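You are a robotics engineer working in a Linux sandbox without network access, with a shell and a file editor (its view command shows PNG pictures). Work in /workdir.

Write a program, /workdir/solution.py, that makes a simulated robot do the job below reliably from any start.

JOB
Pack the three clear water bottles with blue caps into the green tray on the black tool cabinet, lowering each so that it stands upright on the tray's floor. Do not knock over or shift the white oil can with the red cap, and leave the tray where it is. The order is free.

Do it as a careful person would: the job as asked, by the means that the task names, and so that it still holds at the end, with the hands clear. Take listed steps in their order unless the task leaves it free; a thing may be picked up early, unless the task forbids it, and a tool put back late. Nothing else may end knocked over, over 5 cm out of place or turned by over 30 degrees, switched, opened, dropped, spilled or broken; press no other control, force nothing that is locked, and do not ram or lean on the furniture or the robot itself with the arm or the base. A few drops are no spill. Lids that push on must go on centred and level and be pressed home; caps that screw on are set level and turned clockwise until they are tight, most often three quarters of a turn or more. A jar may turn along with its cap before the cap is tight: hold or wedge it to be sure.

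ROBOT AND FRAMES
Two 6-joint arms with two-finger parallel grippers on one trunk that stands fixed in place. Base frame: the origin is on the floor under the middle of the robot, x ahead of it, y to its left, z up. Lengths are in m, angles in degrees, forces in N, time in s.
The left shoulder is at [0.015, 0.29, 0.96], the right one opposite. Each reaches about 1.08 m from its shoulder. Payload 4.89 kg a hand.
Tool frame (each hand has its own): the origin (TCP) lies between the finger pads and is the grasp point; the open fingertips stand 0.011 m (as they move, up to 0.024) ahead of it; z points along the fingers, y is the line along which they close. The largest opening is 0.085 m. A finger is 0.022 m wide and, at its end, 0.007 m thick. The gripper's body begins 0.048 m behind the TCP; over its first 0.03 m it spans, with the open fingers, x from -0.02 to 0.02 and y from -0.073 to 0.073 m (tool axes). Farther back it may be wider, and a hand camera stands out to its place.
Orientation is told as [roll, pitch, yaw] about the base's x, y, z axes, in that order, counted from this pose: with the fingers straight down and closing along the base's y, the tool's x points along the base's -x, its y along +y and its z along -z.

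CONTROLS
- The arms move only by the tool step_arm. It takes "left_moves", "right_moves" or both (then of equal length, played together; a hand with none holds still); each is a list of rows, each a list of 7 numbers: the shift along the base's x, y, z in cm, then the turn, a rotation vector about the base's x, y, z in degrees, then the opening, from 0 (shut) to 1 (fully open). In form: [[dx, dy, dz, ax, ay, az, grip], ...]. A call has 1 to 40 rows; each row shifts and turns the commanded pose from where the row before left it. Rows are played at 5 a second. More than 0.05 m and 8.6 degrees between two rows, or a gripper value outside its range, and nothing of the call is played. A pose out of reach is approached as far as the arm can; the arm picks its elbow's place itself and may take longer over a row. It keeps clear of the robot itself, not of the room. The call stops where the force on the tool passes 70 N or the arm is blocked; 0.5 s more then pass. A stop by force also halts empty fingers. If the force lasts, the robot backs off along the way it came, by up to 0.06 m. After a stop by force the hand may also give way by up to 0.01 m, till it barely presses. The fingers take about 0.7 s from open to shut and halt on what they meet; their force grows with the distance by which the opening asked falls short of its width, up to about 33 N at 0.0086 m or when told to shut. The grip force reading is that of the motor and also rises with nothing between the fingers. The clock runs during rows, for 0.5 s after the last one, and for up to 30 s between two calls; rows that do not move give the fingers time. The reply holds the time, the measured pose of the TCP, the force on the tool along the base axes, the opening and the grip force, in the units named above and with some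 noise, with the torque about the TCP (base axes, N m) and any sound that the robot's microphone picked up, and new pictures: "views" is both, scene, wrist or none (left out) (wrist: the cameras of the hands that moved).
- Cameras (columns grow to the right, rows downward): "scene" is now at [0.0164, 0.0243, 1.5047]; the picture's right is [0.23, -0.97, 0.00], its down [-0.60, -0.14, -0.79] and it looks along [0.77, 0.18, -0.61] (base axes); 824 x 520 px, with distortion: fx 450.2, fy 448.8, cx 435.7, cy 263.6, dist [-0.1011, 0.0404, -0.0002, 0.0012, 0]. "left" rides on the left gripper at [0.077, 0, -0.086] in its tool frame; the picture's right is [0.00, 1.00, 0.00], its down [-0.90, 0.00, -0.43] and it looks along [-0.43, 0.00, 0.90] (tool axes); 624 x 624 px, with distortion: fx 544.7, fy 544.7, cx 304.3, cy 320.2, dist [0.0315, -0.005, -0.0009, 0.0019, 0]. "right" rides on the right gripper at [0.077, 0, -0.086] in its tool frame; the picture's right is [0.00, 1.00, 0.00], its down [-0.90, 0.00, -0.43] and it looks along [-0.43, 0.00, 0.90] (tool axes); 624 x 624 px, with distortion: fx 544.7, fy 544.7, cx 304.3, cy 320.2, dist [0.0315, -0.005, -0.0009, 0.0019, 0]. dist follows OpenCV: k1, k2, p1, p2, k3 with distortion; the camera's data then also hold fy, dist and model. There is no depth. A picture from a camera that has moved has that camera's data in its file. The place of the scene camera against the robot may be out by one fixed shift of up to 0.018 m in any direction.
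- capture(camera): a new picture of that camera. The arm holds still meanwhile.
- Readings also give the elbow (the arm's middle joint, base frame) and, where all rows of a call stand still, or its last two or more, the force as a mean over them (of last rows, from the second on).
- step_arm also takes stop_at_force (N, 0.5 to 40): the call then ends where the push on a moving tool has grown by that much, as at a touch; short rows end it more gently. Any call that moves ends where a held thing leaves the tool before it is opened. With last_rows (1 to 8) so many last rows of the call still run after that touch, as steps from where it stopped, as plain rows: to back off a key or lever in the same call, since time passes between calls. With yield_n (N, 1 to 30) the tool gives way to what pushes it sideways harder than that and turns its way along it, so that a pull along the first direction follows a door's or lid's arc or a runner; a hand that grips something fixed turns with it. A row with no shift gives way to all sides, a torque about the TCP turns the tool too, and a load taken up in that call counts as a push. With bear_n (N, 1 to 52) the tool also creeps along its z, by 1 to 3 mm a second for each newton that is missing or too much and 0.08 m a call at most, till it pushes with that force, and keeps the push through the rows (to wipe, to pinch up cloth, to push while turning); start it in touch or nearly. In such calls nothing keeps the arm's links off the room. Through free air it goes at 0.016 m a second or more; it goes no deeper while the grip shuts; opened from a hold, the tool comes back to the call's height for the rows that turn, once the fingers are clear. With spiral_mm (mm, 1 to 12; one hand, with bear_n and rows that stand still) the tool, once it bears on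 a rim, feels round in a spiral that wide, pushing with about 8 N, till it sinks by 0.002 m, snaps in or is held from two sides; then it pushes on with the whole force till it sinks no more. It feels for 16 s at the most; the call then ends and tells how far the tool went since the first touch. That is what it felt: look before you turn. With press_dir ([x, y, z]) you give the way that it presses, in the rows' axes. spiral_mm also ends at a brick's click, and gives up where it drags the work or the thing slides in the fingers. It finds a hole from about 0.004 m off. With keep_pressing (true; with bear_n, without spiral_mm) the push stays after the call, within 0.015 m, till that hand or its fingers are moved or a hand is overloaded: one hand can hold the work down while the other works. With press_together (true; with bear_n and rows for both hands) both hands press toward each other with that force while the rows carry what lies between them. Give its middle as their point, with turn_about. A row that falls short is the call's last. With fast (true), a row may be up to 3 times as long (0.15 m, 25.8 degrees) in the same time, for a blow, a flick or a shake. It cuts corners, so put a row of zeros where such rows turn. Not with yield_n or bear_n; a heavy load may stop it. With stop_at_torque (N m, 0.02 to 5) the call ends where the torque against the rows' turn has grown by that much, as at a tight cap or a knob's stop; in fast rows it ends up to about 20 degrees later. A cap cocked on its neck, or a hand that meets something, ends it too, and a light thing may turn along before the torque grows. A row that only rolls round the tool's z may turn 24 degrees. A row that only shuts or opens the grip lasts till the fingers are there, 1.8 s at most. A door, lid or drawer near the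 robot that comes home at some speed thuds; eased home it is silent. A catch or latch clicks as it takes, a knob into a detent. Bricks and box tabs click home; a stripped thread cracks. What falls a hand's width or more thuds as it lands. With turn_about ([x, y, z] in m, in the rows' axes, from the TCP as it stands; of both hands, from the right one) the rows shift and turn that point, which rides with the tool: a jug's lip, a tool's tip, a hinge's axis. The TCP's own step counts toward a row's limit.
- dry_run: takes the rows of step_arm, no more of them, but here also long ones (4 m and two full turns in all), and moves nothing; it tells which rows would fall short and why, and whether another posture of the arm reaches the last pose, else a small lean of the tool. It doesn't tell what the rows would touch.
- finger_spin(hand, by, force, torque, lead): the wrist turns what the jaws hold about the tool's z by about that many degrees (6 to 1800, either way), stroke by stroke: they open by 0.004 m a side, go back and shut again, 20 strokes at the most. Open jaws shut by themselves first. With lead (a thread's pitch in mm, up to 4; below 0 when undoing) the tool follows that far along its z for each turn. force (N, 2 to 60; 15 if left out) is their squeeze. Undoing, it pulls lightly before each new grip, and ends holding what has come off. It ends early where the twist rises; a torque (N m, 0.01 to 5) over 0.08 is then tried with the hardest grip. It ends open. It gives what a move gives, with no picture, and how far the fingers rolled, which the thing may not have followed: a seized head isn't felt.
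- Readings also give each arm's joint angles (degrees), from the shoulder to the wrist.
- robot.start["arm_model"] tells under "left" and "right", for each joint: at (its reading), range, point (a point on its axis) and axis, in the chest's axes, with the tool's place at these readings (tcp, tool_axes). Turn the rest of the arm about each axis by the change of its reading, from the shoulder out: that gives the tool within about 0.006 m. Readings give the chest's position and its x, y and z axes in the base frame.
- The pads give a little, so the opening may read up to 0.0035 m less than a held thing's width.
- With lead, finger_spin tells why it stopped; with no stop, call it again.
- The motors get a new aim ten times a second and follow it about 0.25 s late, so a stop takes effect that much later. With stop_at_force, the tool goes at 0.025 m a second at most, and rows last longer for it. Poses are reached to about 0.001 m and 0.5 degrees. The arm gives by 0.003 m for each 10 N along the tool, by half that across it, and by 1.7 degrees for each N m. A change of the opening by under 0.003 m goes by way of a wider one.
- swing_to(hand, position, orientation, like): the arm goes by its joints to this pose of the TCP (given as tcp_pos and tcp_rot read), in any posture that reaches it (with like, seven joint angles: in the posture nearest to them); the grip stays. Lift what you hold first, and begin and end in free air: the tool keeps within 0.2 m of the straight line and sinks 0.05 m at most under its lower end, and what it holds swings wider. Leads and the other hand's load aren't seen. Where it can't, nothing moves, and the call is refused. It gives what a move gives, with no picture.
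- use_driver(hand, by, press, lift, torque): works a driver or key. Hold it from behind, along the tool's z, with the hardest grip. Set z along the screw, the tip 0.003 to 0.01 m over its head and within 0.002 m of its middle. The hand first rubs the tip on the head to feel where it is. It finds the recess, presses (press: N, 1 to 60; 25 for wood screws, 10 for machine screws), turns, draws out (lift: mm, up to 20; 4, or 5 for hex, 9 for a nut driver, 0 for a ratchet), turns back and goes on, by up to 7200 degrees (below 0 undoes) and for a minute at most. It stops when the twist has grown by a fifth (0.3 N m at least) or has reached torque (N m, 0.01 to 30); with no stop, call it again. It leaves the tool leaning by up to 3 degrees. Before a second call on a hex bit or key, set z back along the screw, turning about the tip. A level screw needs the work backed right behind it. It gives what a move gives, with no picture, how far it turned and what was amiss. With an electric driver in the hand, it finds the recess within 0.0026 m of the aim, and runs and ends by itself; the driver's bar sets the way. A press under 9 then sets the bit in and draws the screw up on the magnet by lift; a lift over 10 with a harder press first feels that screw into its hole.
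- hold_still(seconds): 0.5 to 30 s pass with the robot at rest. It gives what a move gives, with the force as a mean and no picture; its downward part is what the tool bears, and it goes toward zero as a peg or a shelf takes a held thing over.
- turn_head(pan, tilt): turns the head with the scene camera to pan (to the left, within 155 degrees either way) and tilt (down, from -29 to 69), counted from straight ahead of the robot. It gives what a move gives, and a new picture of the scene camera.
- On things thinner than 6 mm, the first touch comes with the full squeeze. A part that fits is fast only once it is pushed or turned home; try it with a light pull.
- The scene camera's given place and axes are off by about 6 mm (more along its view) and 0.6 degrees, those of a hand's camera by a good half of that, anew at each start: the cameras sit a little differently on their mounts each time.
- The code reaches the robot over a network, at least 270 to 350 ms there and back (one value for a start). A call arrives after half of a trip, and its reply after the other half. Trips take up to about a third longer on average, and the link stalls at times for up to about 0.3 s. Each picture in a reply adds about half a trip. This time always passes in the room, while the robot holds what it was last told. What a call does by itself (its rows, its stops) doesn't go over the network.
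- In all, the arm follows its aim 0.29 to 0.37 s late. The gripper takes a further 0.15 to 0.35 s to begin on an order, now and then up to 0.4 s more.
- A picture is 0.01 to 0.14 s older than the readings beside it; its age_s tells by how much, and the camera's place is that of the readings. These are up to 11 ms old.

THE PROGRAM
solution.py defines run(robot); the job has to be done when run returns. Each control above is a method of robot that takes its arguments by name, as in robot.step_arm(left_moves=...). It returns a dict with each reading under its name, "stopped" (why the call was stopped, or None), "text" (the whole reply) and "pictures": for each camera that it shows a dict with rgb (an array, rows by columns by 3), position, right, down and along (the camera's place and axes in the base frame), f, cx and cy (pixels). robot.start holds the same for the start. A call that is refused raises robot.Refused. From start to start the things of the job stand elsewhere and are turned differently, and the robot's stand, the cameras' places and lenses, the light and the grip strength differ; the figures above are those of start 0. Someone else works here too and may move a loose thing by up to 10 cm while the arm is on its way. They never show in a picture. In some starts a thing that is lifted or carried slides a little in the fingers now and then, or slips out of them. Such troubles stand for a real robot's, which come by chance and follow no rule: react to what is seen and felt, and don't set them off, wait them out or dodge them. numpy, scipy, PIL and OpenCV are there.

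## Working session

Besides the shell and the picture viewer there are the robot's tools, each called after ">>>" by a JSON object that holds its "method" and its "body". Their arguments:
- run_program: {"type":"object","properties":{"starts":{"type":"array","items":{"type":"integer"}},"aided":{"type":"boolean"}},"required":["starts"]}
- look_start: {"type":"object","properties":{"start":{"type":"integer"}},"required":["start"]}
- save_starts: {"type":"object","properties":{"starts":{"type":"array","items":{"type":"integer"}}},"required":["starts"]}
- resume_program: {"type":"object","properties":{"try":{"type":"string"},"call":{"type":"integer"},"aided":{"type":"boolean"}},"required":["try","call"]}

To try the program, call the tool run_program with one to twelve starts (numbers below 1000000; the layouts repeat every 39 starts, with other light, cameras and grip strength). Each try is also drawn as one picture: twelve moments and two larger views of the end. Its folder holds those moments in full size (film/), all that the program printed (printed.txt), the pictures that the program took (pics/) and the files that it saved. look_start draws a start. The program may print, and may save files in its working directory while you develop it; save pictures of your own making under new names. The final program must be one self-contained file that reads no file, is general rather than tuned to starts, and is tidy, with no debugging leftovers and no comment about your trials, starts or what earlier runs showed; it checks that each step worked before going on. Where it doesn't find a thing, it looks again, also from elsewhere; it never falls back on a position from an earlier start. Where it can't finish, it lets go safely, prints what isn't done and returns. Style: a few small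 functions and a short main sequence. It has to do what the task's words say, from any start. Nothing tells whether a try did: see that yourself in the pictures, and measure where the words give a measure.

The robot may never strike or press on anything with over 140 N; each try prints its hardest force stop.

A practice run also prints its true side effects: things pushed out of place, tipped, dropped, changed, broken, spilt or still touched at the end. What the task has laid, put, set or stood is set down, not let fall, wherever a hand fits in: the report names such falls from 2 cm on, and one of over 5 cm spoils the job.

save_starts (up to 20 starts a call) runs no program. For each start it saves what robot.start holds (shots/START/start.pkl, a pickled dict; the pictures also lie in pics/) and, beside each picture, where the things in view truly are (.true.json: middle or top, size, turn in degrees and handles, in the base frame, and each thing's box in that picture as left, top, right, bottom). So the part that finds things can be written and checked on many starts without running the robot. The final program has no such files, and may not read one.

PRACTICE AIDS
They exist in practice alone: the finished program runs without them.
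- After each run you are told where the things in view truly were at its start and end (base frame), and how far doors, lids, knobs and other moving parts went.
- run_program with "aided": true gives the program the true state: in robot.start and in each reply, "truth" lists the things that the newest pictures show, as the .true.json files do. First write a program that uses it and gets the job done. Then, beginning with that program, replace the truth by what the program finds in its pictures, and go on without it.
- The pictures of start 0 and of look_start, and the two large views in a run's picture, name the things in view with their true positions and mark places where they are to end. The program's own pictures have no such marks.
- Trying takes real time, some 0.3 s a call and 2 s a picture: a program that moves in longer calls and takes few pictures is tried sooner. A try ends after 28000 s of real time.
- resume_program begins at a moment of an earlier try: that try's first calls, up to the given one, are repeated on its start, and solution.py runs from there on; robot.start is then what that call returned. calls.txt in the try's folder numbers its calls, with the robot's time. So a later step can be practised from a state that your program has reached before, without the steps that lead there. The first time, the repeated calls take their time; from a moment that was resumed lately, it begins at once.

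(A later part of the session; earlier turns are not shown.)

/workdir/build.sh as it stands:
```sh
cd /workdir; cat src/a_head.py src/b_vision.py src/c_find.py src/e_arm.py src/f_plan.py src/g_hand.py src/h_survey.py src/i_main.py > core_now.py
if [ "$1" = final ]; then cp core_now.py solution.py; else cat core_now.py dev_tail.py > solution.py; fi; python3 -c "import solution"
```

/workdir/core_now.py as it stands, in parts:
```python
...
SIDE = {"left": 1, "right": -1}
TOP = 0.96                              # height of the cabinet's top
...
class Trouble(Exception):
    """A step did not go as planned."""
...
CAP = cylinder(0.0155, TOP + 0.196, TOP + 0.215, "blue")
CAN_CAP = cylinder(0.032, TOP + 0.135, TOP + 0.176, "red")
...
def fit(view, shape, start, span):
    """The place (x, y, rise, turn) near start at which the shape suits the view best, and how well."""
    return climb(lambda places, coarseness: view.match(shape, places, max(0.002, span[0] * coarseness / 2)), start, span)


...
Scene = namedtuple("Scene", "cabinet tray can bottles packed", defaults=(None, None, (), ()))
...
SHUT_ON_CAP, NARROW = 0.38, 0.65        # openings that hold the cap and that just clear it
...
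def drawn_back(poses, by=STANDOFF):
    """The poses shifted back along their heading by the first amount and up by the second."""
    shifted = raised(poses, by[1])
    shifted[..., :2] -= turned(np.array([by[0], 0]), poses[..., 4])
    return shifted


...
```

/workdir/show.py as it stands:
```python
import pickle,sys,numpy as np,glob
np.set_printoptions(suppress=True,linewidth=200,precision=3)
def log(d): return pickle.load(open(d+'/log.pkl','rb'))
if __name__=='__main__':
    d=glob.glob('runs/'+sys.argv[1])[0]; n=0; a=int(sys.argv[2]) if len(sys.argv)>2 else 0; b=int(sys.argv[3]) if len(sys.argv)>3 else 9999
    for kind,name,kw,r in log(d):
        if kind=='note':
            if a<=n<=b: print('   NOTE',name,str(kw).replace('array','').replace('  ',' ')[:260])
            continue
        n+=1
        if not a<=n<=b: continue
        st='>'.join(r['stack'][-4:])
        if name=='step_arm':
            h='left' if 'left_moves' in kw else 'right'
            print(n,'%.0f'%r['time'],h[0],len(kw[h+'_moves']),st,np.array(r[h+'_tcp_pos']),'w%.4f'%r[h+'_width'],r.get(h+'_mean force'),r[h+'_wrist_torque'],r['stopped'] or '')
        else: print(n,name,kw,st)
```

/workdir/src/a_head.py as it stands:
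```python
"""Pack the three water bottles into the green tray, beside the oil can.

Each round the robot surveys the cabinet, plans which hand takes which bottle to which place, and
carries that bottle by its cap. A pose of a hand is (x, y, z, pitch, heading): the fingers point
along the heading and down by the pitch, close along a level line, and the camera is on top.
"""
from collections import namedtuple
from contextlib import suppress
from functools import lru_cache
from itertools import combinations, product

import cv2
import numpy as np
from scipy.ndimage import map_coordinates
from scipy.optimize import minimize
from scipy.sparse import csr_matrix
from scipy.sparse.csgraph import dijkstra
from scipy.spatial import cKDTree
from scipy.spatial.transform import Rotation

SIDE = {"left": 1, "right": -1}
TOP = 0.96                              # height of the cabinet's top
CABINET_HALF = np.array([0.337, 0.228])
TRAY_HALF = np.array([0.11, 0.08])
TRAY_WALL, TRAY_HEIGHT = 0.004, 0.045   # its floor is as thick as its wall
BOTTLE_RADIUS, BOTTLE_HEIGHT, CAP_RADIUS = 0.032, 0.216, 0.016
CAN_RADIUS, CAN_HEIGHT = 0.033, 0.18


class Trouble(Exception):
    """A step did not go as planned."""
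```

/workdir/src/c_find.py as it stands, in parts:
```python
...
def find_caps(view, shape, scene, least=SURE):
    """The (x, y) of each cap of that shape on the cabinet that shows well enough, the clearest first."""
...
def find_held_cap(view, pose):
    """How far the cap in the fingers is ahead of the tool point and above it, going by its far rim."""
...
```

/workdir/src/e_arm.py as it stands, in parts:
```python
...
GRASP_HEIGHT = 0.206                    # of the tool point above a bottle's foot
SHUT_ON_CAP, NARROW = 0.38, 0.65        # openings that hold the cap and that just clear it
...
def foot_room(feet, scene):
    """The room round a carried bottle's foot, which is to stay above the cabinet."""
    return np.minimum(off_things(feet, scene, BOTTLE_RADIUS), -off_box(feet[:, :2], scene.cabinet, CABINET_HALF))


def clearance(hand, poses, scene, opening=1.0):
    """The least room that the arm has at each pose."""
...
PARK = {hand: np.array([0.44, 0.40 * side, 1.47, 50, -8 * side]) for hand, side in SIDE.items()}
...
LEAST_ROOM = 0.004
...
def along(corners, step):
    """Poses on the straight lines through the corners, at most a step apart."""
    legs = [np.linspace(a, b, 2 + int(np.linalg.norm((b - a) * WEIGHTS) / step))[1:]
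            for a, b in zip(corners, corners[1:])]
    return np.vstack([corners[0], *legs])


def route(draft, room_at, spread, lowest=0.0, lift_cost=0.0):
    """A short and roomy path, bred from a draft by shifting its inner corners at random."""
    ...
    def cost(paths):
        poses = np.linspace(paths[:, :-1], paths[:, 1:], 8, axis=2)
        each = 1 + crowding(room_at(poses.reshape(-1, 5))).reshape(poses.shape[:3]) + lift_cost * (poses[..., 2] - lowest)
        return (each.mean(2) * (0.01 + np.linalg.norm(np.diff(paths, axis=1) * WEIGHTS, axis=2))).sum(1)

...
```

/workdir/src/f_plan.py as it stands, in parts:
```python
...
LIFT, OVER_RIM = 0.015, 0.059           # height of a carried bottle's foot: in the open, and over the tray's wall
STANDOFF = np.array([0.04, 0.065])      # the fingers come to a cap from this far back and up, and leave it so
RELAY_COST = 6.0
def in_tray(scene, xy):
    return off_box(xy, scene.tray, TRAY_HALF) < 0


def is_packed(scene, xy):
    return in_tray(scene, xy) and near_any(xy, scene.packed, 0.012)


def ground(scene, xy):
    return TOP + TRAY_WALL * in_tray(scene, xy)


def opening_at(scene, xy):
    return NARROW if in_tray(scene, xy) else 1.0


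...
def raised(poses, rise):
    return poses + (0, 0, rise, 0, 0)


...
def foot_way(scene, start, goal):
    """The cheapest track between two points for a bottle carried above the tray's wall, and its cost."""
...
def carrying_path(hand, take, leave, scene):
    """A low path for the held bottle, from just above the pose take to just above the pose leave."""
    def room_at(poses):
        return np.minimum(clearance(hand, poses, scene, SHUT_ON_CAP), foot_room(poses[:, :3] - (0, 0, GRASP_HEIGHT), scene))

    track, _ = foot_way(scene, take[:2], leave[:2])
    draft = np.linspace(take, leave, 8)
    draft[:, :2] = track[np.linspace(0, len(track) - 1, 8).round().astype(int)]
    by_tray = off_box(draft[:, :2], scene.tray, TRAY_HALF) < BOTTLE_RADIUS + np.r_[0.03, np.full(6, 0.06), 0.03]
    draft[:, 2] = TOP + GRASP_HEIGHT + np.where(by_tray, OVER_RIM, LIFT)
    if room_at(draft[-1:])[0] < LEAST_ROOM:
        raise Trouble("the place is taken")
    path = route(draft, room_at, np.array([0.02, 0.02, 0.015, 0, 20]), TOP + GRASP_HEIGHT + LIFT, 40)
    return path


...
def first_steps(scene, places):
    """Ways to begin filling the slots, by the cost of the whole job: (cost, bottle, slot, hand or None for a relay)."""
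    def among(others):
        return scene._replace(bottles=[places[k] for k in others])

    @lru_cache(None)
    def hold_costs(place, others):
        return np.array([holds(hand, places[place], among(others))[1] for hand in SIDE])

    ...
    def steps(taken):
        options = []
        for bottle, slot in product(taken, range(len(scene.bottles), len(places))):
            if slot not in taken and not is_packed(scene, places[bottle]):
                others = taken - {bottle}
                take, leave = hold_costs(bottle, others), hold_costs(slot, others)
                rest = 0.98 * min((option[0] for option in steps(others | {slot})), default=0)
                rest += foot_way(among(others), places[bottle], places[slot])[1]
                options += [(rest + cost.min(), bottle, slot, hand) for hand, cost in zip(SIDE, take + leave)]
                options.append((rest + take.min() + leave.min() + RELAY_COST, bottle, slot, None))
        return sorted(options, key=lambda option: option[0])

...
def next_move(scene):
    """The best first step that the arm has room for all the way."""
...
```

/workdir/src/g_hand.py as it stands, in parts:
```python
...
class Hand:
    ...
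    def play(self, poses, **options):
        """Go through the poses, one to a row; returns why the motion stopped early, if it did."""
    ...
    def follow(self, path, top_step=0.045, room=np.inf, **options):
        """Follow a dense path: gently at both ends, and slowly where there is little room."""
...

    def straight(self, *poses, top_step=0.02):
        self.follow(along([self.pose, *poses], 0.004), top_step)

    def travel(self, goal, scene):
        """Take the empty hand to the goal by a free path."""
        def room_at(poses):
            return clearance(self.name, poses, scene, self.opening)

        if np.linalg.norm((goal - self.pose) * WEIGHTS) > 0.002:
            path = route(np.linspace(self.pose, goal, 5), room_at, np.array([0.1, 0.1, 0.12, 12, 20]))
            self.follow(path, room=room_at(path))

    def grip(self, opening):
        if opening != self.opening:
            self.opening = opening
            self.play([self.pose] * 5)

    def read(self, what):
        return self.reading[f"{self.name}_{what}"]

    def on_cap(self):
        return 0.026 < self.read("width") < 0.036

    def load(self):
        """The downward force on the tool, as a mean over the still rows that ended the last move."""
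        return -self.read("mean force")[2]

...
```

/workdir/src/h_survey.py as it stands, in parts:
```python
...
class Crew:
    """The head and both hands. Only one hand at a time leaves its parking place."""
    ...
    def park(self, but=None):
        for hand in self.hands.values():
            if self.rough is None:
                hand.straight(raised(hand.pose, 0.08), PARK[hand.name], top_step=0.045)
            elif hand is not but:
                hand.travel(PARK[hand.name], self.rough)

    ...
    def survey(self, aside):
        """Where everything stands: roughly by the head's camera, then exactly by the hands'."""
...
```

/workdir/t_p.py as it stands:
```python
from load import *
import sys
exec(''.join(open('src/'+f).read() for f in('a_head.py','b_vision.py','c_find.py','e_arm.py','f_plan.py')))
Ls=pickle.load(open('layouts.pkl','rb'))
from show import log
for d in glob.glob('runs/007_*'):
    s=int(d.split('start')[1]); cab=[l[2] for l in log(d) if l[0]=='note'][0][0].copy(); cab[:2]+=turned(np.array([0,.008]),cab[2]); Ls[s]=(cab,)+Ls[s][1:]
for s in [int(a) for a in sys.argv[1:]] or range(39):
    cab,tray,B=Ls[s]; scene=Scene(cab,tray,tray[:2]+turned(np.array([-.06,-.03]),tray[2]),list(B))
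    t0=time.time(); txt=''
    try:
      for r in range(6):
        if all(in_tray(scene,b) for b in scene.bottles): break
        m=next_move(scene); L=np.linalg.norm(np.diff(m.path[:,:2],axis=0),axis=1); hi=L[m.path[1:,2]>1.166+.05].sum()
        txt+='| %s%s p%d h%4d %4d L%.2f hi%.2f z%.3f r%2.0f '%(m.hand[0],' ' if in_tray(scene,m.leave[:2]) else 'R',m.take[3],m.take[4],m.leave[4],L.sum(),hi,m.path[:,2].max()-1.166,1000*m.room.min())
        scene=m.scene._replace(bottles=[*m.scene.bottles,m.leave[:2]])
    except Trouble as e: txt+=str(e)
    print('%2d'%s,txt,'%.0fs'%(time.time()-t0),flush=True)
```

```bash
cd /workdir && python3 - <<'E'
p='src/f_plan.py'; s=open(p).read()
s=s.replace('''    def among(others):
        return scene._replace(bottles=[places[k] for k in others])
''','''    loose = {k for k, bottle in enumerate(scene.bottles) if not is_packed(scene, bottle)}
    slots = set(range(len(scene.bottles), len(places)))

    def among(others):
        return scene._replace(bottles=[places[k] for k in others])
''')
s=s.replace('''        for bottle, slot in product(taken, range(len(scene.bottles), len(places))):
            if slot not in taken and not is_packed(scene, places[bottle]):
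                others = taken - {bottle}
                take, leave = hold_costs(bottle, others), hold_costs(slot, others)
                rest = 0.98 * min((option[0] for option in steps(others | {slot})), default=0)
                rest += foot_way(among(others), places[bottle], places[slot])[1]
                options += [(rest + cost.min(), bottle, slot, hand) for hand, cost in zip(SIDE, take + leave)]
                options.append((rest + take.min() + leave.min() + RELAY_COST, bottle, slot, None))
''','''        for bottle, slot in product(loose & taken, slots - taken):
            others = taken - {bottle}
            take, leave = hold_costs(bottle, others), hold_costs(slot, others)
            rest = 0.98 * min((option[0] for option in steps(others | {slot})), default=0)
            rest += foot_way(among(others), places[bottle], places[slot])[1]
            options += [(rest + cost.min(), bottle, slot, hand) for hand, cost in zip(SIDE, take + leave)]
            options.append((rest + take.min() + leave.min() + RELAY_COST, bottle, slot, None))
''')
s=s.replace('''    path = route(draft, room_at, np.array([0.02, 0.02, 0.015, 0, 20]), TOP + GRASP_HEIGHT + LIFT, 40)
    return path
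''','''    return route(draft, room_at, np.array([0.02, 0.02, 0.015, 0, 20]), TOP + GRASP_HEIGHT + LIFT, 40)
''')
open(p,'w').write(s)
p='t_p.py'; s=open(p).read()
s=s.replace("list(B))","list(B),[])")
s=s.replace("if all(in_tray(scene,b) for b in scene.bottles): break","if all(is_packed(scene,b) for b in scene.bottles): break")
s=s.replace("1000*m.room.min())","1000*np.minimum(clearance(m.hand,m.path,m.scene,SHUT_ON_CAP),foot_room(m.path[:,:3]-(0,0,GRASP_HEIGHT),m.scene)).min())")
s=s.replace("scene=m.scene._replace(bottles=[*m.scene.bottles,m.leave[:2]])","scene=m.scene._replace(bottles=[*m.scene.bottles,m.leave[:2]],packed=[*m.scene.packed,m.leave[:2]])")
open(p,'w').write(s)
E
sh build.sh && python3 t_p.py 0 2 7 34
```

```text
 0 | l  p45 h -20  -45 L0.41 hi0.23 z0.074 r11 | r  p35 h  35   50 L0.22 hi0.13 z0.070 r14 | l  p35 h -35  -60 L0.16 hi0.12 z0.071 r12  16s
 2 | l  p45 h -35  -50 L0.20 hi0.18 z0.073 r14 | r  p55 h  40   35 L0.12 hi0.12 z0.072 r12 | l  p40 h -15  -50 L0.26 hi0.14 z0.068 r11  17s
 7 | r  p30 h  40   45 L0.24 hi0.20 z0.071 r11 | l  p45 h -15  -30 L0.25 hi0.12 z0.068 r12 | r  p35 h  60   35 L0.36 hi0.11 z0.068 r12  15s
34 | l  p40 h -30  -60 L0.19 hi0.12 z0.068 r14 | l  p55 h  -5  -30 L0.27 hi0.11 z0.066 r11 | r  p30 h  80   40 L0.33 hi0.28 z0.071 r12  16s
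```

>>> {"method": "run_program", "body": {"starts": [1022]}}

```text
start 1022: the program ran to its end; ended at 371 s after 115 calls; force stops 0; side effects: none; picture: runs/011_start1022/film.png
truly, at the start (base frame, m): water bottle middle [0.907, -0.089, 1.066], turned 115.0 degrees; pass tray top [0.728, 0.004, 0.964], turned -101.0 degrees; water bottle middle [0.458, 0.131, 1.066], turned -132.0 degrees; water bottle middle [0.749, 0.264, 1.066], turned 98.0 degrees; penetrating oil can middle [0.709, 0.068, 1.045], turned -101.0 degrees; lid middle [0.458, 0.131, 1.17], turned -132.0 degrees; lid middle [0.749, 0.264, 1.17], turned 98.0 degrees; lid middle [0.709, 0.068, 1.117], turned -101.0 degrees; parts tray middle [0.728, 0.004, 0.982], turned -101.0 degrees
truly, at the end (base frame, m): water bottle middle [0.747, -0.061, 1.07], turned -179.0 degrees; pass tray top [0.728, 0.004, 0.964], turned -101.0 degrees; water bottle middle [0.696, -0.008, 1.07], turned -149.0 degrees; water bottle middle [0.764, 0.017, 1.07], turned 83.0 degrees; penetrating oil can middle [0.709, 0.068, 1.045], turned -101.0 degrees
truly, parts that move: top tool cabinet drawer slides from 0 (shut) to 375 (open) mm: 0 at the start, 0 to 0 on the way, 0 at the end; second tool cabinet drawer slides from 0 (shut) to 375 (open) mm: 0 at the start, 0 to 0 on the way, 0 at the end; scan spray bottle trigger turns from 0 (shut) to 20 (open) degrees: -0 at the start, -0 to -0 on the way, -0 at the end
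```

```bash
cd /workdir && cat runs/011_start1022/printed.txt; python3 show.py 011_start1022 | cut -c1-230
```

```text
1 11 l 35 park>straight>follow>play [0.44  0.399 1.469] w0.0852 [0.07, -0.04, 0.06] [0.0, 0.01, -0.02] 
2 19 r 35 park>straight>follow>play [ 0.441 -0.399  1.471] w0.0853 [-0.12, -0.13, 0.16] [0.01, -0.03, 0.02] 
3 capture {'camera': 'scene'} _s>survey>seek_tray>view
4 29 l 22 look_at>travel>follow>play [0.569 0.167 1.299] w0.0852 [-0.11, 0.02, -0.23] [0.01, 0.0, -0.02] 
5 capture {'camera': 'left'} _s>survey>look_at>view
6 38 l 23 park>travel>follow>play [0.441 0.399 1.469] w0.0852 [-0.04, -0.01, -0.3] [0.02, 0.0, 0.01] 
7 45 r 25 look_at>travel>follow>play [ 0.352 -0.05   1.301] w0.0853 [0.11, 0.09, 0.16] [0.01, 0.02, 0.0] 
8 capture {'camera': 'right'} _s>survey>look_at>view
9 52 r 16 look_at>travel>follow>play [0.662 0.077 1.301] w0.0853 [-0.09, -0.04, 0.01] [-0.01, -0.01, 0.02] 
10 capture {'camera': 'right'} _s>survey>look_at>view
11 59 r 17 look_at>travel>follow>play [ 0.741 -0.222  1.301] w0.0853 [0.15, -0.07, -0.02] [0.01, 0.0, -0.01] 
12 capture {'camera': 'right'} _s>survey>look_at>view
   NOTE scene (([ 0.769,  0.077, -45.234]), ([ 0.728, 0.006, 79.406]), ([0.71, 0.07]), [([0.457, 0.129]), ([0.749, 0.263]), ([ 0.906, -0.09 ])], ())
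   NOTE move ('left', ([ 0.749,  0.263,  1.166, 45.  , -30.  ]), ([ 0.764,  0.017,  1.17 , 45.  , -45.  ]), (([ 0.769,  0.077, -45.234]), ([ 0.728, 0.006, 79.406]), ([0.71, 0.07]), [([0.457, 0.129]), ([ 0.906, -0.09 ])], [([0.764,
13 81 r 22 park>travel>follow>play [ 0.441 -0.4    1.47 ] w0.0853 [-0.03, -0.29, -0.01] [-0.03, 0.01, 0.01] 
14 87 l 22 grasp>travel>follow>play [0.714 0.282 1.23 ] w0.0852 [0.05, -0.16, 0.06] [0.0, 0.01, -0.01] 
15 capture {'camera': 'scene'} run>transfer>grasp>view
16 capture {'camera': 'left'} transfer>grasp>aim>view
17 93 l 12 grasp>straight>follow>play [0.749 0.263 1.165] w0.0852 [-0.03, 0.11, -0.07] [-0.02, 0.02, 0.0] 
18 capture {'camera': 'left'} transfer>grasp>aim>view
19 97 l 3 grasp>straight>follow>play [0.749 0.263 1.165] w0.0852 [-0.17, 0.24, 0.08] [-0.02, 0.03, -0.01] 
20 100 l 5 transfer>grasp>grip>play [0.749 0.263 1.165] w0.0306 [0.08, 0.15, 0.12] [-0.02, 0.03, -0.04] 
21 capture {'camera': 'left'} run>transfer>carry>view
   NOTE held [-0.9 1.2]
22 103 l 5 carry>straight>follow>play [0.75  0.262 1.18 ] w0.0306 [-0.18, -0.17, -5.48] [0.01, -0.04, 0.02] 
23 capture {'camera': 'left'} run>transfer>carry>view
   NOTE held [-0.7 0.3]
24 capture {'camera': 'scene'} run>transfer>carry>view
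25 108 l 12 transfer>carry>follow>play [0.768 0.2   1.198] w0.0306 [0.04, -0.28, -4.93] [0.02, -0.01, 0.01] 
26 capture {'camera': 'left'} run>transfer>carry>view
   NOTE held [-0.5 1. ]
27 capture {'camera': 'scene'} run>transfer>carry>view
28 114 l 12 transfer>carry>follow>play [0.796 0.14  1.23 ] w0.0306 [-0.07, -0.06, -5.12] [0.0, 0.0, 0.05] 
29 capture {'camera': 'left'} run>transfer>carry>view
   NOTE held [-0.6 0.4]
30 capture {'camera': 'scene'} run>transfer>carry>view
31 120 l 12 transfer>carry>follow>play [0.8   0.07  1.231] w0.0306 [-0.03, -0.19, -4.97] [0.03, -0.01, -0.02] 
32 capture {'camera': 'left'} run>transfer>carry>view
   NOTE held [-0.1 1.3]
33 capture {'camera': 'scene'} run>transfer>carry>view
34 126 l 12 transfer>carry>follow>play [0.765 0.016 1.224] w0.0306 [-0.23, 0.17, -5.24] [-0.03, 0.0, -0.06] 
35 capture {'camera': 'left'} run>transfer>carry>view
   NOTE held [-0.4 1. ]
36 capture {'camera': 'scene'} run>transfer>carry>view
37 134 l 32 run>transfer>set_down>play [0.765 0.016 1.17 ] w0.0306 None [-0.04, -0.05, -0.01] stopped in row 30 (left hand): the force on the tool changed by as much as was asked; the commanded pose now lies on the row's line, as 
38 136 l 5 run>transfer>grip>play [0.765 0.016 1.17 ] w0.0556 [0.08, 0.0, -0.24] [-0.01, -0.02, 0.01] 
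39 139 l 12 transfer>straight>follow>play [0.736 0.044 1.235] w0.0556 [-0.08, 0.17, 0.16] [-0.05, -0.04, 0.0] 
40 146 l 25 park>travel>follow>play [0.44 0.4  1.47] w0.0556 [-0.05, -0.23, -0.1] [0.0, 0.01, -0.02] 
41 capture {'camera': 'scene'} _s>survey>seek_tray>view
42 153 l 5 survey>look_at>grip>play [0.44 0.4  1.47] w0.0854 [-0.12, 0.07, 0.1] [0.03, 0.01, -0.02] 
43 159 l 21 look_at>travel>follow>play [0.57  0.161 1.3  ] w0.0854 [-0.13, -0.23, 0.08] [0.0, -0.01, -0.02] 
44 capture {'camera': 'left'} _s>survey>look_at>view
45 168 l 23 park>travel>follow>play [0.44  0.399 1.47 ] w0.0854 [0.05, -0.32, -0.07] [0.01, 0.01, 0.03] 
46 174 r 25 look_at>travel>follow>play [ 0.355 -0.059  1.301] w0.0853 [-0.24, 0.08, 0.13] [-0.01, 0.0, -0.03] 
47 capture {'camera': 'right'} _s>survey>look_at>view
48 181 r 18 look_at>travel>follow>play [ 0.733 -0.226  1.3  ] w0.0853 [-0.1, -0.29, 0.24] [0.01, -0.01, 0.0] 
49 capture {'camera': 'right'} _s>survey>look_at>view
   NOTE scene (([ 0.77 ,  0.073, -45.445]), ([ 0.728, 0.007, 79.406]), ([0.71, 0.07]), [([0.765, 0.019]), ([0.458, 0.13 ]), ([ 0.906, -0.09 ])], ())
   NOTE move ('right', ([ 0.458, 0.13 , 1.166, 35.  , 70.  ]), ([ 0.693, -0.007, 1.17 , 35.  , 55.  ]), (([ 0.77 ,  0.073, -45.445]), ([ 0.728, 0.007, 79.406]), ([0.71, 0.07]), [([0.765, 0.019]), ([ 0.906, -0.09 ])], [([0.764, 0.0
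50 194 r 19 grasp>travel>follow>play [0.445 0.092 1.231] w0.0853 [-0.32, -0.05, -0.03] [-0.01, 0.02, 0.0] 
51 capture {'camera': 'scene'} run>transfer>grasp>view
52 capture {'camera': 'right'} transfer>grasp>aim>view
53 199 r 12 grasp>straight>follow>play [0.458 0.13  1.167] w0.0853 [0.0, 0.02, 0.09] [0.01, -0.02, 0.01] 
54 capture {'camera': 'right'} transfer>grasp>aim>view
55 201 r 3 grasp>straight>follow>play [0.459 0.133 1.167] w0.0853 [-0.24, -0.22, 0.18] [-0.01, -0.01, 0.01] 
56 203 r 5 transfer>grasp>grip>play [0.459 0.133 1.167] w0.0306 [-0.33, 0.03, 0.11] [0.03, -0.02, -0.01] 
57 capture {'camera': 'right'} run>transfer>carry>view
   NOTE held [-2.3 3. ]
58 206 r 5 carry>straight>follow>play [0.459 0.13  1.181] w0.0306 [0.22, 0.19, -5.04] [0.0, 0.01, 0.01] 
59 capture {'camera': 'right'} run>transfer>carry>view
   NOTE held [-1.9 0.4]
60 capture {'camera': 'scene'} run>transfer>carry>view
61 211 r 13 transfer>carry>follow>play [0.517 0.097 1.181] w0.0306 [0.14, 0.06, -5.34] [-0.01, 0.01, -0.05] 
62 capture {'camera': 'right'} run>transfer>carry>view
   NOTE held [-1.9 -2.1]
63 capture {'camera': 'scene'} run>transfer>carry>view
64 214 r 3 carry>straight>follow>play [0.517 0.098 1.186] w0.0306 [0.29, -0.13, -5.13] [-0.01, 0.0, 0.01] 
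65 219 r 13 transfer>carry>follow>play [0.575 0.045 1.191] w0.0306 [-0.3, 0.26, -5.15] [0.0, -0.04, 0.03] 
66 capture {'camera': 'right'} run>transfer>carry>view
   NOTE held [-1. -1.2]
67 capture {'camera': 'scene'} run>transfer>carry>view
68 225 r 12 transfer>carry>follow>play [0.622 0.009 1.236] w0.0306 [-0.04, -0.06, -5.16] [0.0, 0.01, 0.0] 
69 capture {'camera': 'right'} run>transfer>carry>view
   NOTE held [-0.9 -2.4]
70 capture {'camera': 'scene'} run>transfer>carry>view
71 231 r 12 transfer>carry>follow>play [ 0.694 -0.008  1.23 ] w0.0306 [0.24, 0.12, -5.03] [0.01, 0.03, 0.0] 
72 capture {'camera': 'right'} run>transfer>carry>view
   NOTE held [-1.5 -1.9]
73 capture {'camera': 'scene'} run>transfer>carry>view
74 240 r 32 run>transfer>set_down>play [ 0.694 -0.008  1.171] w0.0306 None [-0.04, -0.07, 0.0] stopped in row 32 (right hand): the force on the tool changed by as much as was asked; the commanded pose now lies on the row's line, a
75 242 r 5 run>transfer>grip>play [ 0.694 -0.008  1.171] w0.0553 [-0.08, 0.13, -0.1] [-0.04, 0.01, 0.01] 
76 245 r 12 transfer>straight>follow>play [ 0.671 -0.04   1.237] w0.0553 [-0.28, -0.06, -0.09] [-0.01, 0.03, 0.01] 
77 252 r 25 park>travel>follow>play [ 0.44 -0.4   1.47] w0.0553 [-0.1, -0.22, -0.15] [-0.01, -0.04, 0.0] 
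78 capture {'camera': 'scene'} _s>survey>seek_tray>view
79 262 l 21 look_at>travel>follow>play [0.566 0.158 1.301] w0.0854 [0.18, -0.1, -0.1] [0.02, 0.01, 0.01] 
80 capture {'camera': 'left'} _s>survey>look_at>view
81 270 l 23 park>travel>follow>play [0.44  0.4   1.471] w0.0854 [0.2, -0.09, -0.11] [-0.05, 0.04, 0.0] 
82 272 r 5 survey>look_at>grip>play [ 0.44 -0.4   1.47] w0.0853 [0.11, 0.01, -0.11] [0.0, -0.01, -0.01] 
83 278 r 22 look_at>travel>follow>play [ 0.725 -0.215  1.3  ] w0.0853 [0.13, 0.63, -0.02] [-0.01, -0.02, -0.01] 
84 capture {'camera': 'right'} _s>survey>look_at>view
   NOTE scene (([ 0.771,  0.076, -45.281]), ([ 0.728, 0.007, 79.312]), ([0.709, 0.071]), [([ 0.697, -0.007]), ([0.766, 0.019]), ([ 0.906, -0.091])], ())
   NOTE move ('right', ([ 0.906, -0.091, 1.166, 35.  , 40.  ]), ([ 0.749, -0.061,  1.17 , 35.  , 105.  ]), (([ 0.771,  0.076, -45.281]), ([ 0.728, 0.007, 79.312]), ([0.709, 0.071]), [([ 0.697, -0.007]), ([0.766, 0.019])], [([0.764
85 291 r 13 grasp>travel>follow>play [ 0.875 -0.116  1.231] w0.0853 [0.2, 0.07, -0.12] [-0.01, 0.0, 0.02] 
86 capture {'camera': 'scene'} run>transfer>grasp>view
87 capture {'camera': 'right'} transfer>grasp>aim>view
88 296 r 12 grasp>straight>follow>play [ 0.905 -0.089  1.166] w0.0853 [0.24, 0.33, -0.07] [0.01, 0.02, 0.0] 
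89 capture {'camera': 'right'} transfer>grasp>aim>view
90 298 r 3 grasp>straight>follow>play [ 0.907 -0.089  1.166] w0.0853 [0.35, 0.13, 0.0] [0.0, -0.02, 0.0] 
91 301 r 5 transfer>grasp>grip>play [ 0.907 -0.089  1.166] w0.0306 [-0.01, -0.18, 0.16] [-0.02, 0.03, -0.02] 
92 capture {'camera': 'right'} run>transfer>carry>view
   NOTE held [-1.9 1.4]
93 304 r 5 carry>straight>follow>play [ 0.906 -0.09   1.18 ] w0.0306 [-0.17, -0.02, -4.14] [0.0, -0.03, -0.04] 
94 capture {'camera': 'right'} run>transfer>carry>view
   NOTE held [-1.1 -1. ]
95 capture {'camera': 'scene'} run>transfer>carry>view
96 310 r 17 transfer>carry>follow>play [ 0.886 -0.087  1.205] w0.0306 [0.16, -0.16, -4.26] [0.03, 0.0, 0.03] 
97 capture {'camera': 'right'} run>transfer>carry>view
   NOTE held [-0.2 -2. ]
98 capture {'camera': 'scene'} run>transfer>carry>view
99 315 r 16 transfer>carry>follow>play [ 0.856 -0.089  1.222] w0.0306 [-0.06, 0.15, -4.22] [0.0, 0.02, 0.0] 
100 capture {'camera': 'right'} run>transfer>carry>view
   NOTE held [ 0.3 -0.9]
101 capture {'camera': 'scene'} run>transfer>carry>view
102 321 r 15 transfer>carry>follow>play [ 0.804 -0.087  1.232] w0.0306 [-0.18, 0.14, -4.01] [0.03, 0.0, 0.01] 
103 capture {'camera': 'right'} run>transfer>carry>view
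   NOTE held [ 0.1 -1.4]
104 capture {'camera': 'scene'} run>transfer>carry>view
105 327 r 14 transfer>carry>follow>play [ 0.749 -0.06   1.224] w0.0306 [-0.09, 0.14, -4.18] [-0.03, 0.03, 0.02] 
106 capture {'camera': 'right'} run>transfer>carry>view
   NOTE held [-0. -2.1]
107 capture {'camera': 'scene'} run>transfer>carry>view
108 335 r 32 run>transfer>set_down>play [ 0.748 -0.06   1.171] w0.0306 None [-0.02, 0.0, 0.01] stopped in row 30 (right hand): the force on the tool changed by as much as was asked; the commanded pose now lies on the row's line, a
109 337 r 5 run>transfer>grip>play [ 0.748 -0.06   1.171] w0.0563 [0.05, 0.03, 0.09] [-0.03, 0.0, 0.0] 
110 340 r 12 transfer>straight>follow>play [ 0.758 -0.099  1.235] w0.0563 [-0.57, -0.11, 0.4] [-0.01, -0.01, -0.01] 
111 348 r 31 park>travel>follow>play [ 0.44 -0.4   1.47] w0.0556 [0.11, -0.1, 0.06] [0.0, 0.01, -0.01] 
112 capture {'camera': 'scene'} _s>survey>seek_tray>view
113 358 l 22 look_at>travel>follow>play [0.569 0.161 1.3  ] w0.0854 [0.16, -0.27, 0.1] [0.0, -0.01, -0.01] 
114 capture {'camera': 'left'} _s>survey>look_at>view
   NOTE scene (([ 0.771,  0.077, -45.172]), ([ 0.728, 0.006, 79.219]), ([0.709, 0.071]), [([0.766, 0.019]), ([ 0.698, -0.007]), ([ 0.749, -0.059])], ())
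115 371 l 23 park>travel>follow>play [0.44  0.399 1.471] w0.0854 [0.07, 0.16, 0.12] [-0.01, 0.02, 0.02] 
```

View /workdir/runs/011_start1022/film.png

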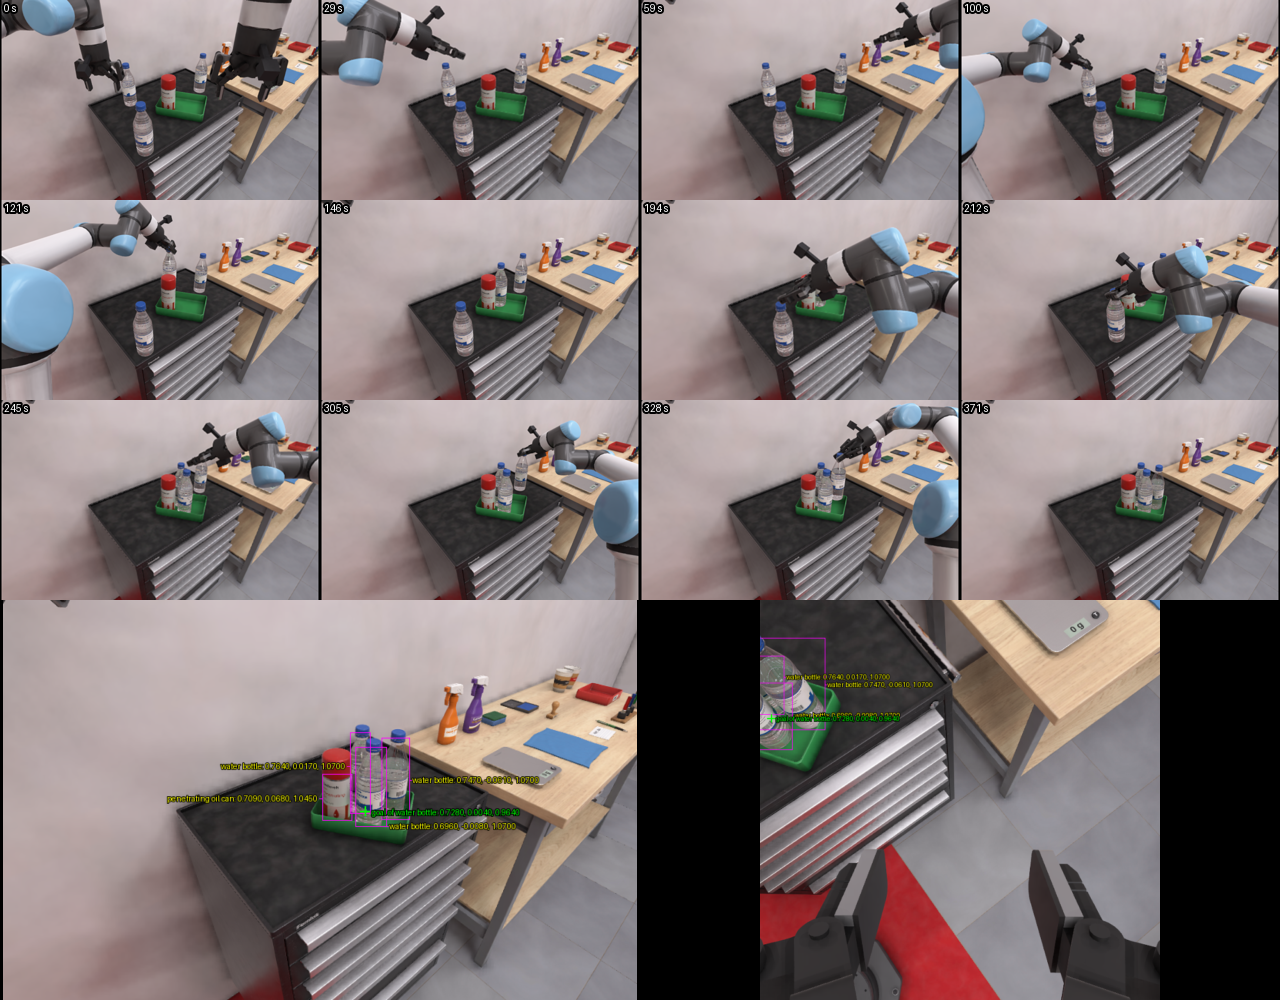

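```bash
cd /workdir && cat > t_q.py <<'E'
from show import *
exec(open('core_now.py').read())
out=[]
for d in sorted(glob.glob('runs/009*')+glob.glob('runs/011*')):
    o=[]
    for l in log(d):
        if l[0]=='note' and l[1]=='move':
            h,take,leave,sc=l[2]; rough=Scene(sc[0])
            o.append('%d/%d p%d'%(1000*clearance(h,drawn_back(take)[None],rough)[0],1000*clearance(h,drawn_back(leave)[None],rough,NARROW)[0],take[3]))
    print(d,o)
E
python3 t_q.py
```

```text
runs/009_start41 ['28/32 p45', '28/32 p55', '29/33 p40']
runs/009_start47 ['28/32 p45', '29/33 p35', '29/33 p35']
runs/009_start48 ['29/33 p35', '29/33 p40', '29/29 p40']
runs/009_start49 ['29/33 p35', '29/27 p40', '29/33 p35']
runs/009_start51 ['29/33 p35', '30/20 p30', '29/33 p35']
runs/009_start52 ['29/33 p35', '29/33 p35', '27/34 p30']
runs/009_start55 ['30/-30 p20', '29/33 p40', '29/33 p40']
runs/009_start58 ['29/33 p35', '29/33 p40', '29/30 p35']
runs/009_start61 ['29/28 p35', '29/33 p40', '-11/-29 p20']
runs/009_start65 ['29/33 p35', '29/33 p40', '-8/16 p25']
runs/009_start72 ['29/30 p40', '29/33 p35', '-35/-17 p20']
runs/009_start74 ['28/32 p45', '-34/18 p20', '29/33 p40']
runs/011_start1022 ['28/32 p45', '29/33 p35', '29/33 p35']
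```

```bash
cd /workdir && cat > src/i_main.py <<'E'


# ---------------------------------------------------------------- the job

TOUCH = 2.5         # the rise in force that ends a guarded move


def check_unmoved(views, scene, own_cap):
    """Make sure that every cap in the views is in line with one of the scene or with the hand's own."""
    for view, (shape, places) in product(views, [(CAP, scene.bottles), (CAN_CAP, [scene.can])]):
        height = (shape.low + shape.high) / 2
        known = np.array([own_cap, *[(*place, height) for place in places]]) - view.position
        for cap in find_caps(view, shape, scene):
            sight = np.r_[cap, height] - view.position
            if np.linalg.norm(np.cross(known, sight), axis=1).min() > 0.015 * np.linalg.norm(sight):
                raise Trouble("something has been moved")


def aim(hand, take, scene):
    """The pose take, corrected to where the hand's camera now sees the cap."""
    view = hand.view()
    check_unmoved([view], scene, take[:3])
    place, share = fit(view, CAP, np.r_[take[:2], ground(scene, take[:2]) - TOP, 0], (0.01, 0.01, 0, 0))
    if share < 0.5:
        raise Trouble("the bottle is not where it was")
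    return np.r_[place[:2], take[2:]]


def grasp(head, hand, take, scene):
    """Close in on the cap step by step, aiming anew each time, and shut the fingers on it."""
    check_unmoved([head.view()], scene, take[:3])
    for share in (0.5, 0, 0):
        take = aim(hand, take, scene)
        hand.straight(drawn_back(take, share * STANDOFF), stop_at_force=TOUCH)
    hand.grip(0)
    if not hand.on_cap():
        raise Trouble("the fingers missed the cap")


def watch_load(head, hand, scene, seat, slid):
    """Check the held bottle and its surroundings, and make up for any sliding; returns how far it has slid."""
    if not hand.on_cap() or hand.load() < 2:
        raise Trouble("the bottle does not hang in the fingers")
    view = hand.view()
    check_unmoved([view, head.view()], scene, hand.pose[:3])
    shift = (find_held_cap(view, hand.pose) - seat) * (1, -1)
    if np.linalg.norm(shift - slid) < 0.005:
        return slid
    hand.straight(drawn_back(hand.pose, shift - slid))
    return shift


def carry(head, hand, move):
    """Lift the bottle and take it along its path in stages; returns how far it has slid in the fingers."""
    seat, slid = find_held_cap(hand.view(), hand.pose), np.zeros(2)
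    hand.straight(move.path[0])
    for stage in np.array_split(move.path, 1 + len(move.path) // 25):
        slid = watch_load(head, hand, move.scene, seat, slid)
        hand.straight(*drawn_back(stage, slid), stop_at_force=TOUCH)
    return watch_load(head, hand, move.scene, seat, slid)


def set_down(hand, pose):
    """Lower the held bottle until it stands; the pose tells where that is to be expected."""
    lowest = raised(pose, -0.015)
    rows = np.linspace(hand.pose, lowest, 2 + int(abs(hand.pose[2] - lowest[2]) / 0.002))[1:]
    if not hand.play(rows, stop_at_force=TOUCH) or not hand.on_cap():
        raise Trouble("the bottle found no ground")
    if hand.pose[2] > pose[2] + 0.02:
        raise Trouble("the bottle met something on its way down")


def put_back(hand, move):
    """Take the held bottle back the way it came, as far as that is free, and lower it there."""
    reached = np.linalg.norm(move.path[:, :2] - hand.pose[:2], axis=1).argmin()
    way = raised(move.path[reached::-1], 0.012)
    with suppress(Trouble):
        hand.straight(np.r_[hand.pose[:2], way[0, 2:]])
        hand.straight(*way, stop_at_force=TOUCH)
    set_down(hand, raised(hand.pose, move.take[2] - hand.pose[2]))


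def withdraw(hand, scene):
    """Let go, draw the fingers off the cap and park the hand."""
    scene = with_bottle(scene, hand.pose[:2])
    hand.grip(max(hand.opening, NARROW))
    hand.straight(drawn_back(hand.pose))
    hand.travel(PARK[hand.name], scene)


def transfer(crew, move):
    """Carry out one move. Whatever happens, the bottle is set down before the fingers open."""
    hand, scene = crew.hands[move.hand], move.scene
    crew.park(but=hand)
    hand.grip(opening_at(scene, move.take[:2]))
    hand.travel(drawn_back(move.take), with_bottle(scene, move.take[:2]))
    try:
        grasp(crew.head, hand, move.take, scene)
        slid = carry(crew.head, hand, move)
        set_down(hand, drawn_back(move.leave, slid))
    except Trouble:
        if hand.on_cap():
            put_back(hand, move)
        raise
    finally:
        withdraw(hand, scene)


def run(robot):
    crew, packed, troubles, done = Crew(robot), [], 0, 0
    while troubles < 8 and len(packed) < 10:
        try:
            scene = crew.survey(aside=(0, 35, -35)[troubles % 3])._replace(packed=packed)
            done = sum(is_packed(scene, bottle) for bottle in scene.bottles)
            if done == 3:
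                break
            if done == len(scene.bottles):
                raise Trouble("a bottle is nowhere to be seen standing")
            move = next_move(scene)
            transfer(crew, move)
            packed.append(move.leave[:2])
        except Trouble as trouble:
            print(f"Looking again: {trouble}.")
            troubles += 1
    with suppress(Trouble):
        crew.park()
    if done < 3:
        print(f"Not done: only {done} of the three bottles were seen standing in the tray.")
E
python3 - <<'E'
p='/workdir/src/g_hand.py'; s=open(p).read()
s=s.replace('''    def straight(self, *poses, top_step=0.02):
        self.follow(along([self.pose, *poses], 0.004), top_step)
''','''    def straight(self, *poses, top_step=0.01, **options):
        self.follow(along([self.pose, *poses], 0.004), top_step, **options)
''')
s=s.replace('''        """Take the empty hand to the goal by a free path."""
        def room_at(poses):
            return clearance(self.name, poses, scene, self.opening)
''','''        """Take the empty hand to the goal by a free path, above the height of the bottles where it can."""
        def room_at(poses):
            above_all = clearance(self.name, poses, Scene(scene.cabinet), self.opening)
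            return np.minimum(clearance(self.name, poses, scene, self.opening), np.maximum(above_all, 2 * LEAST_ROOM))
''')
open(p,'w').write(s)
p='/workdir/src/f_plan.py'; s=open(p).read()
s=s.replace('''def ground(scene, xy):''','''def with_bottle(scene, xy):
    return scene._replace(bottles=[*scene.bottles, xy])


def ground(scene, xy):''')
open(p,'w').write(s)
E
sh build.sh; python3 - <<'E'
import numpy as np
print([ (n, n%39) for n in range(20000,20039)][:3])
E
```

```text
[(20000, 32), (20001, 33), (20002, 34)]
```

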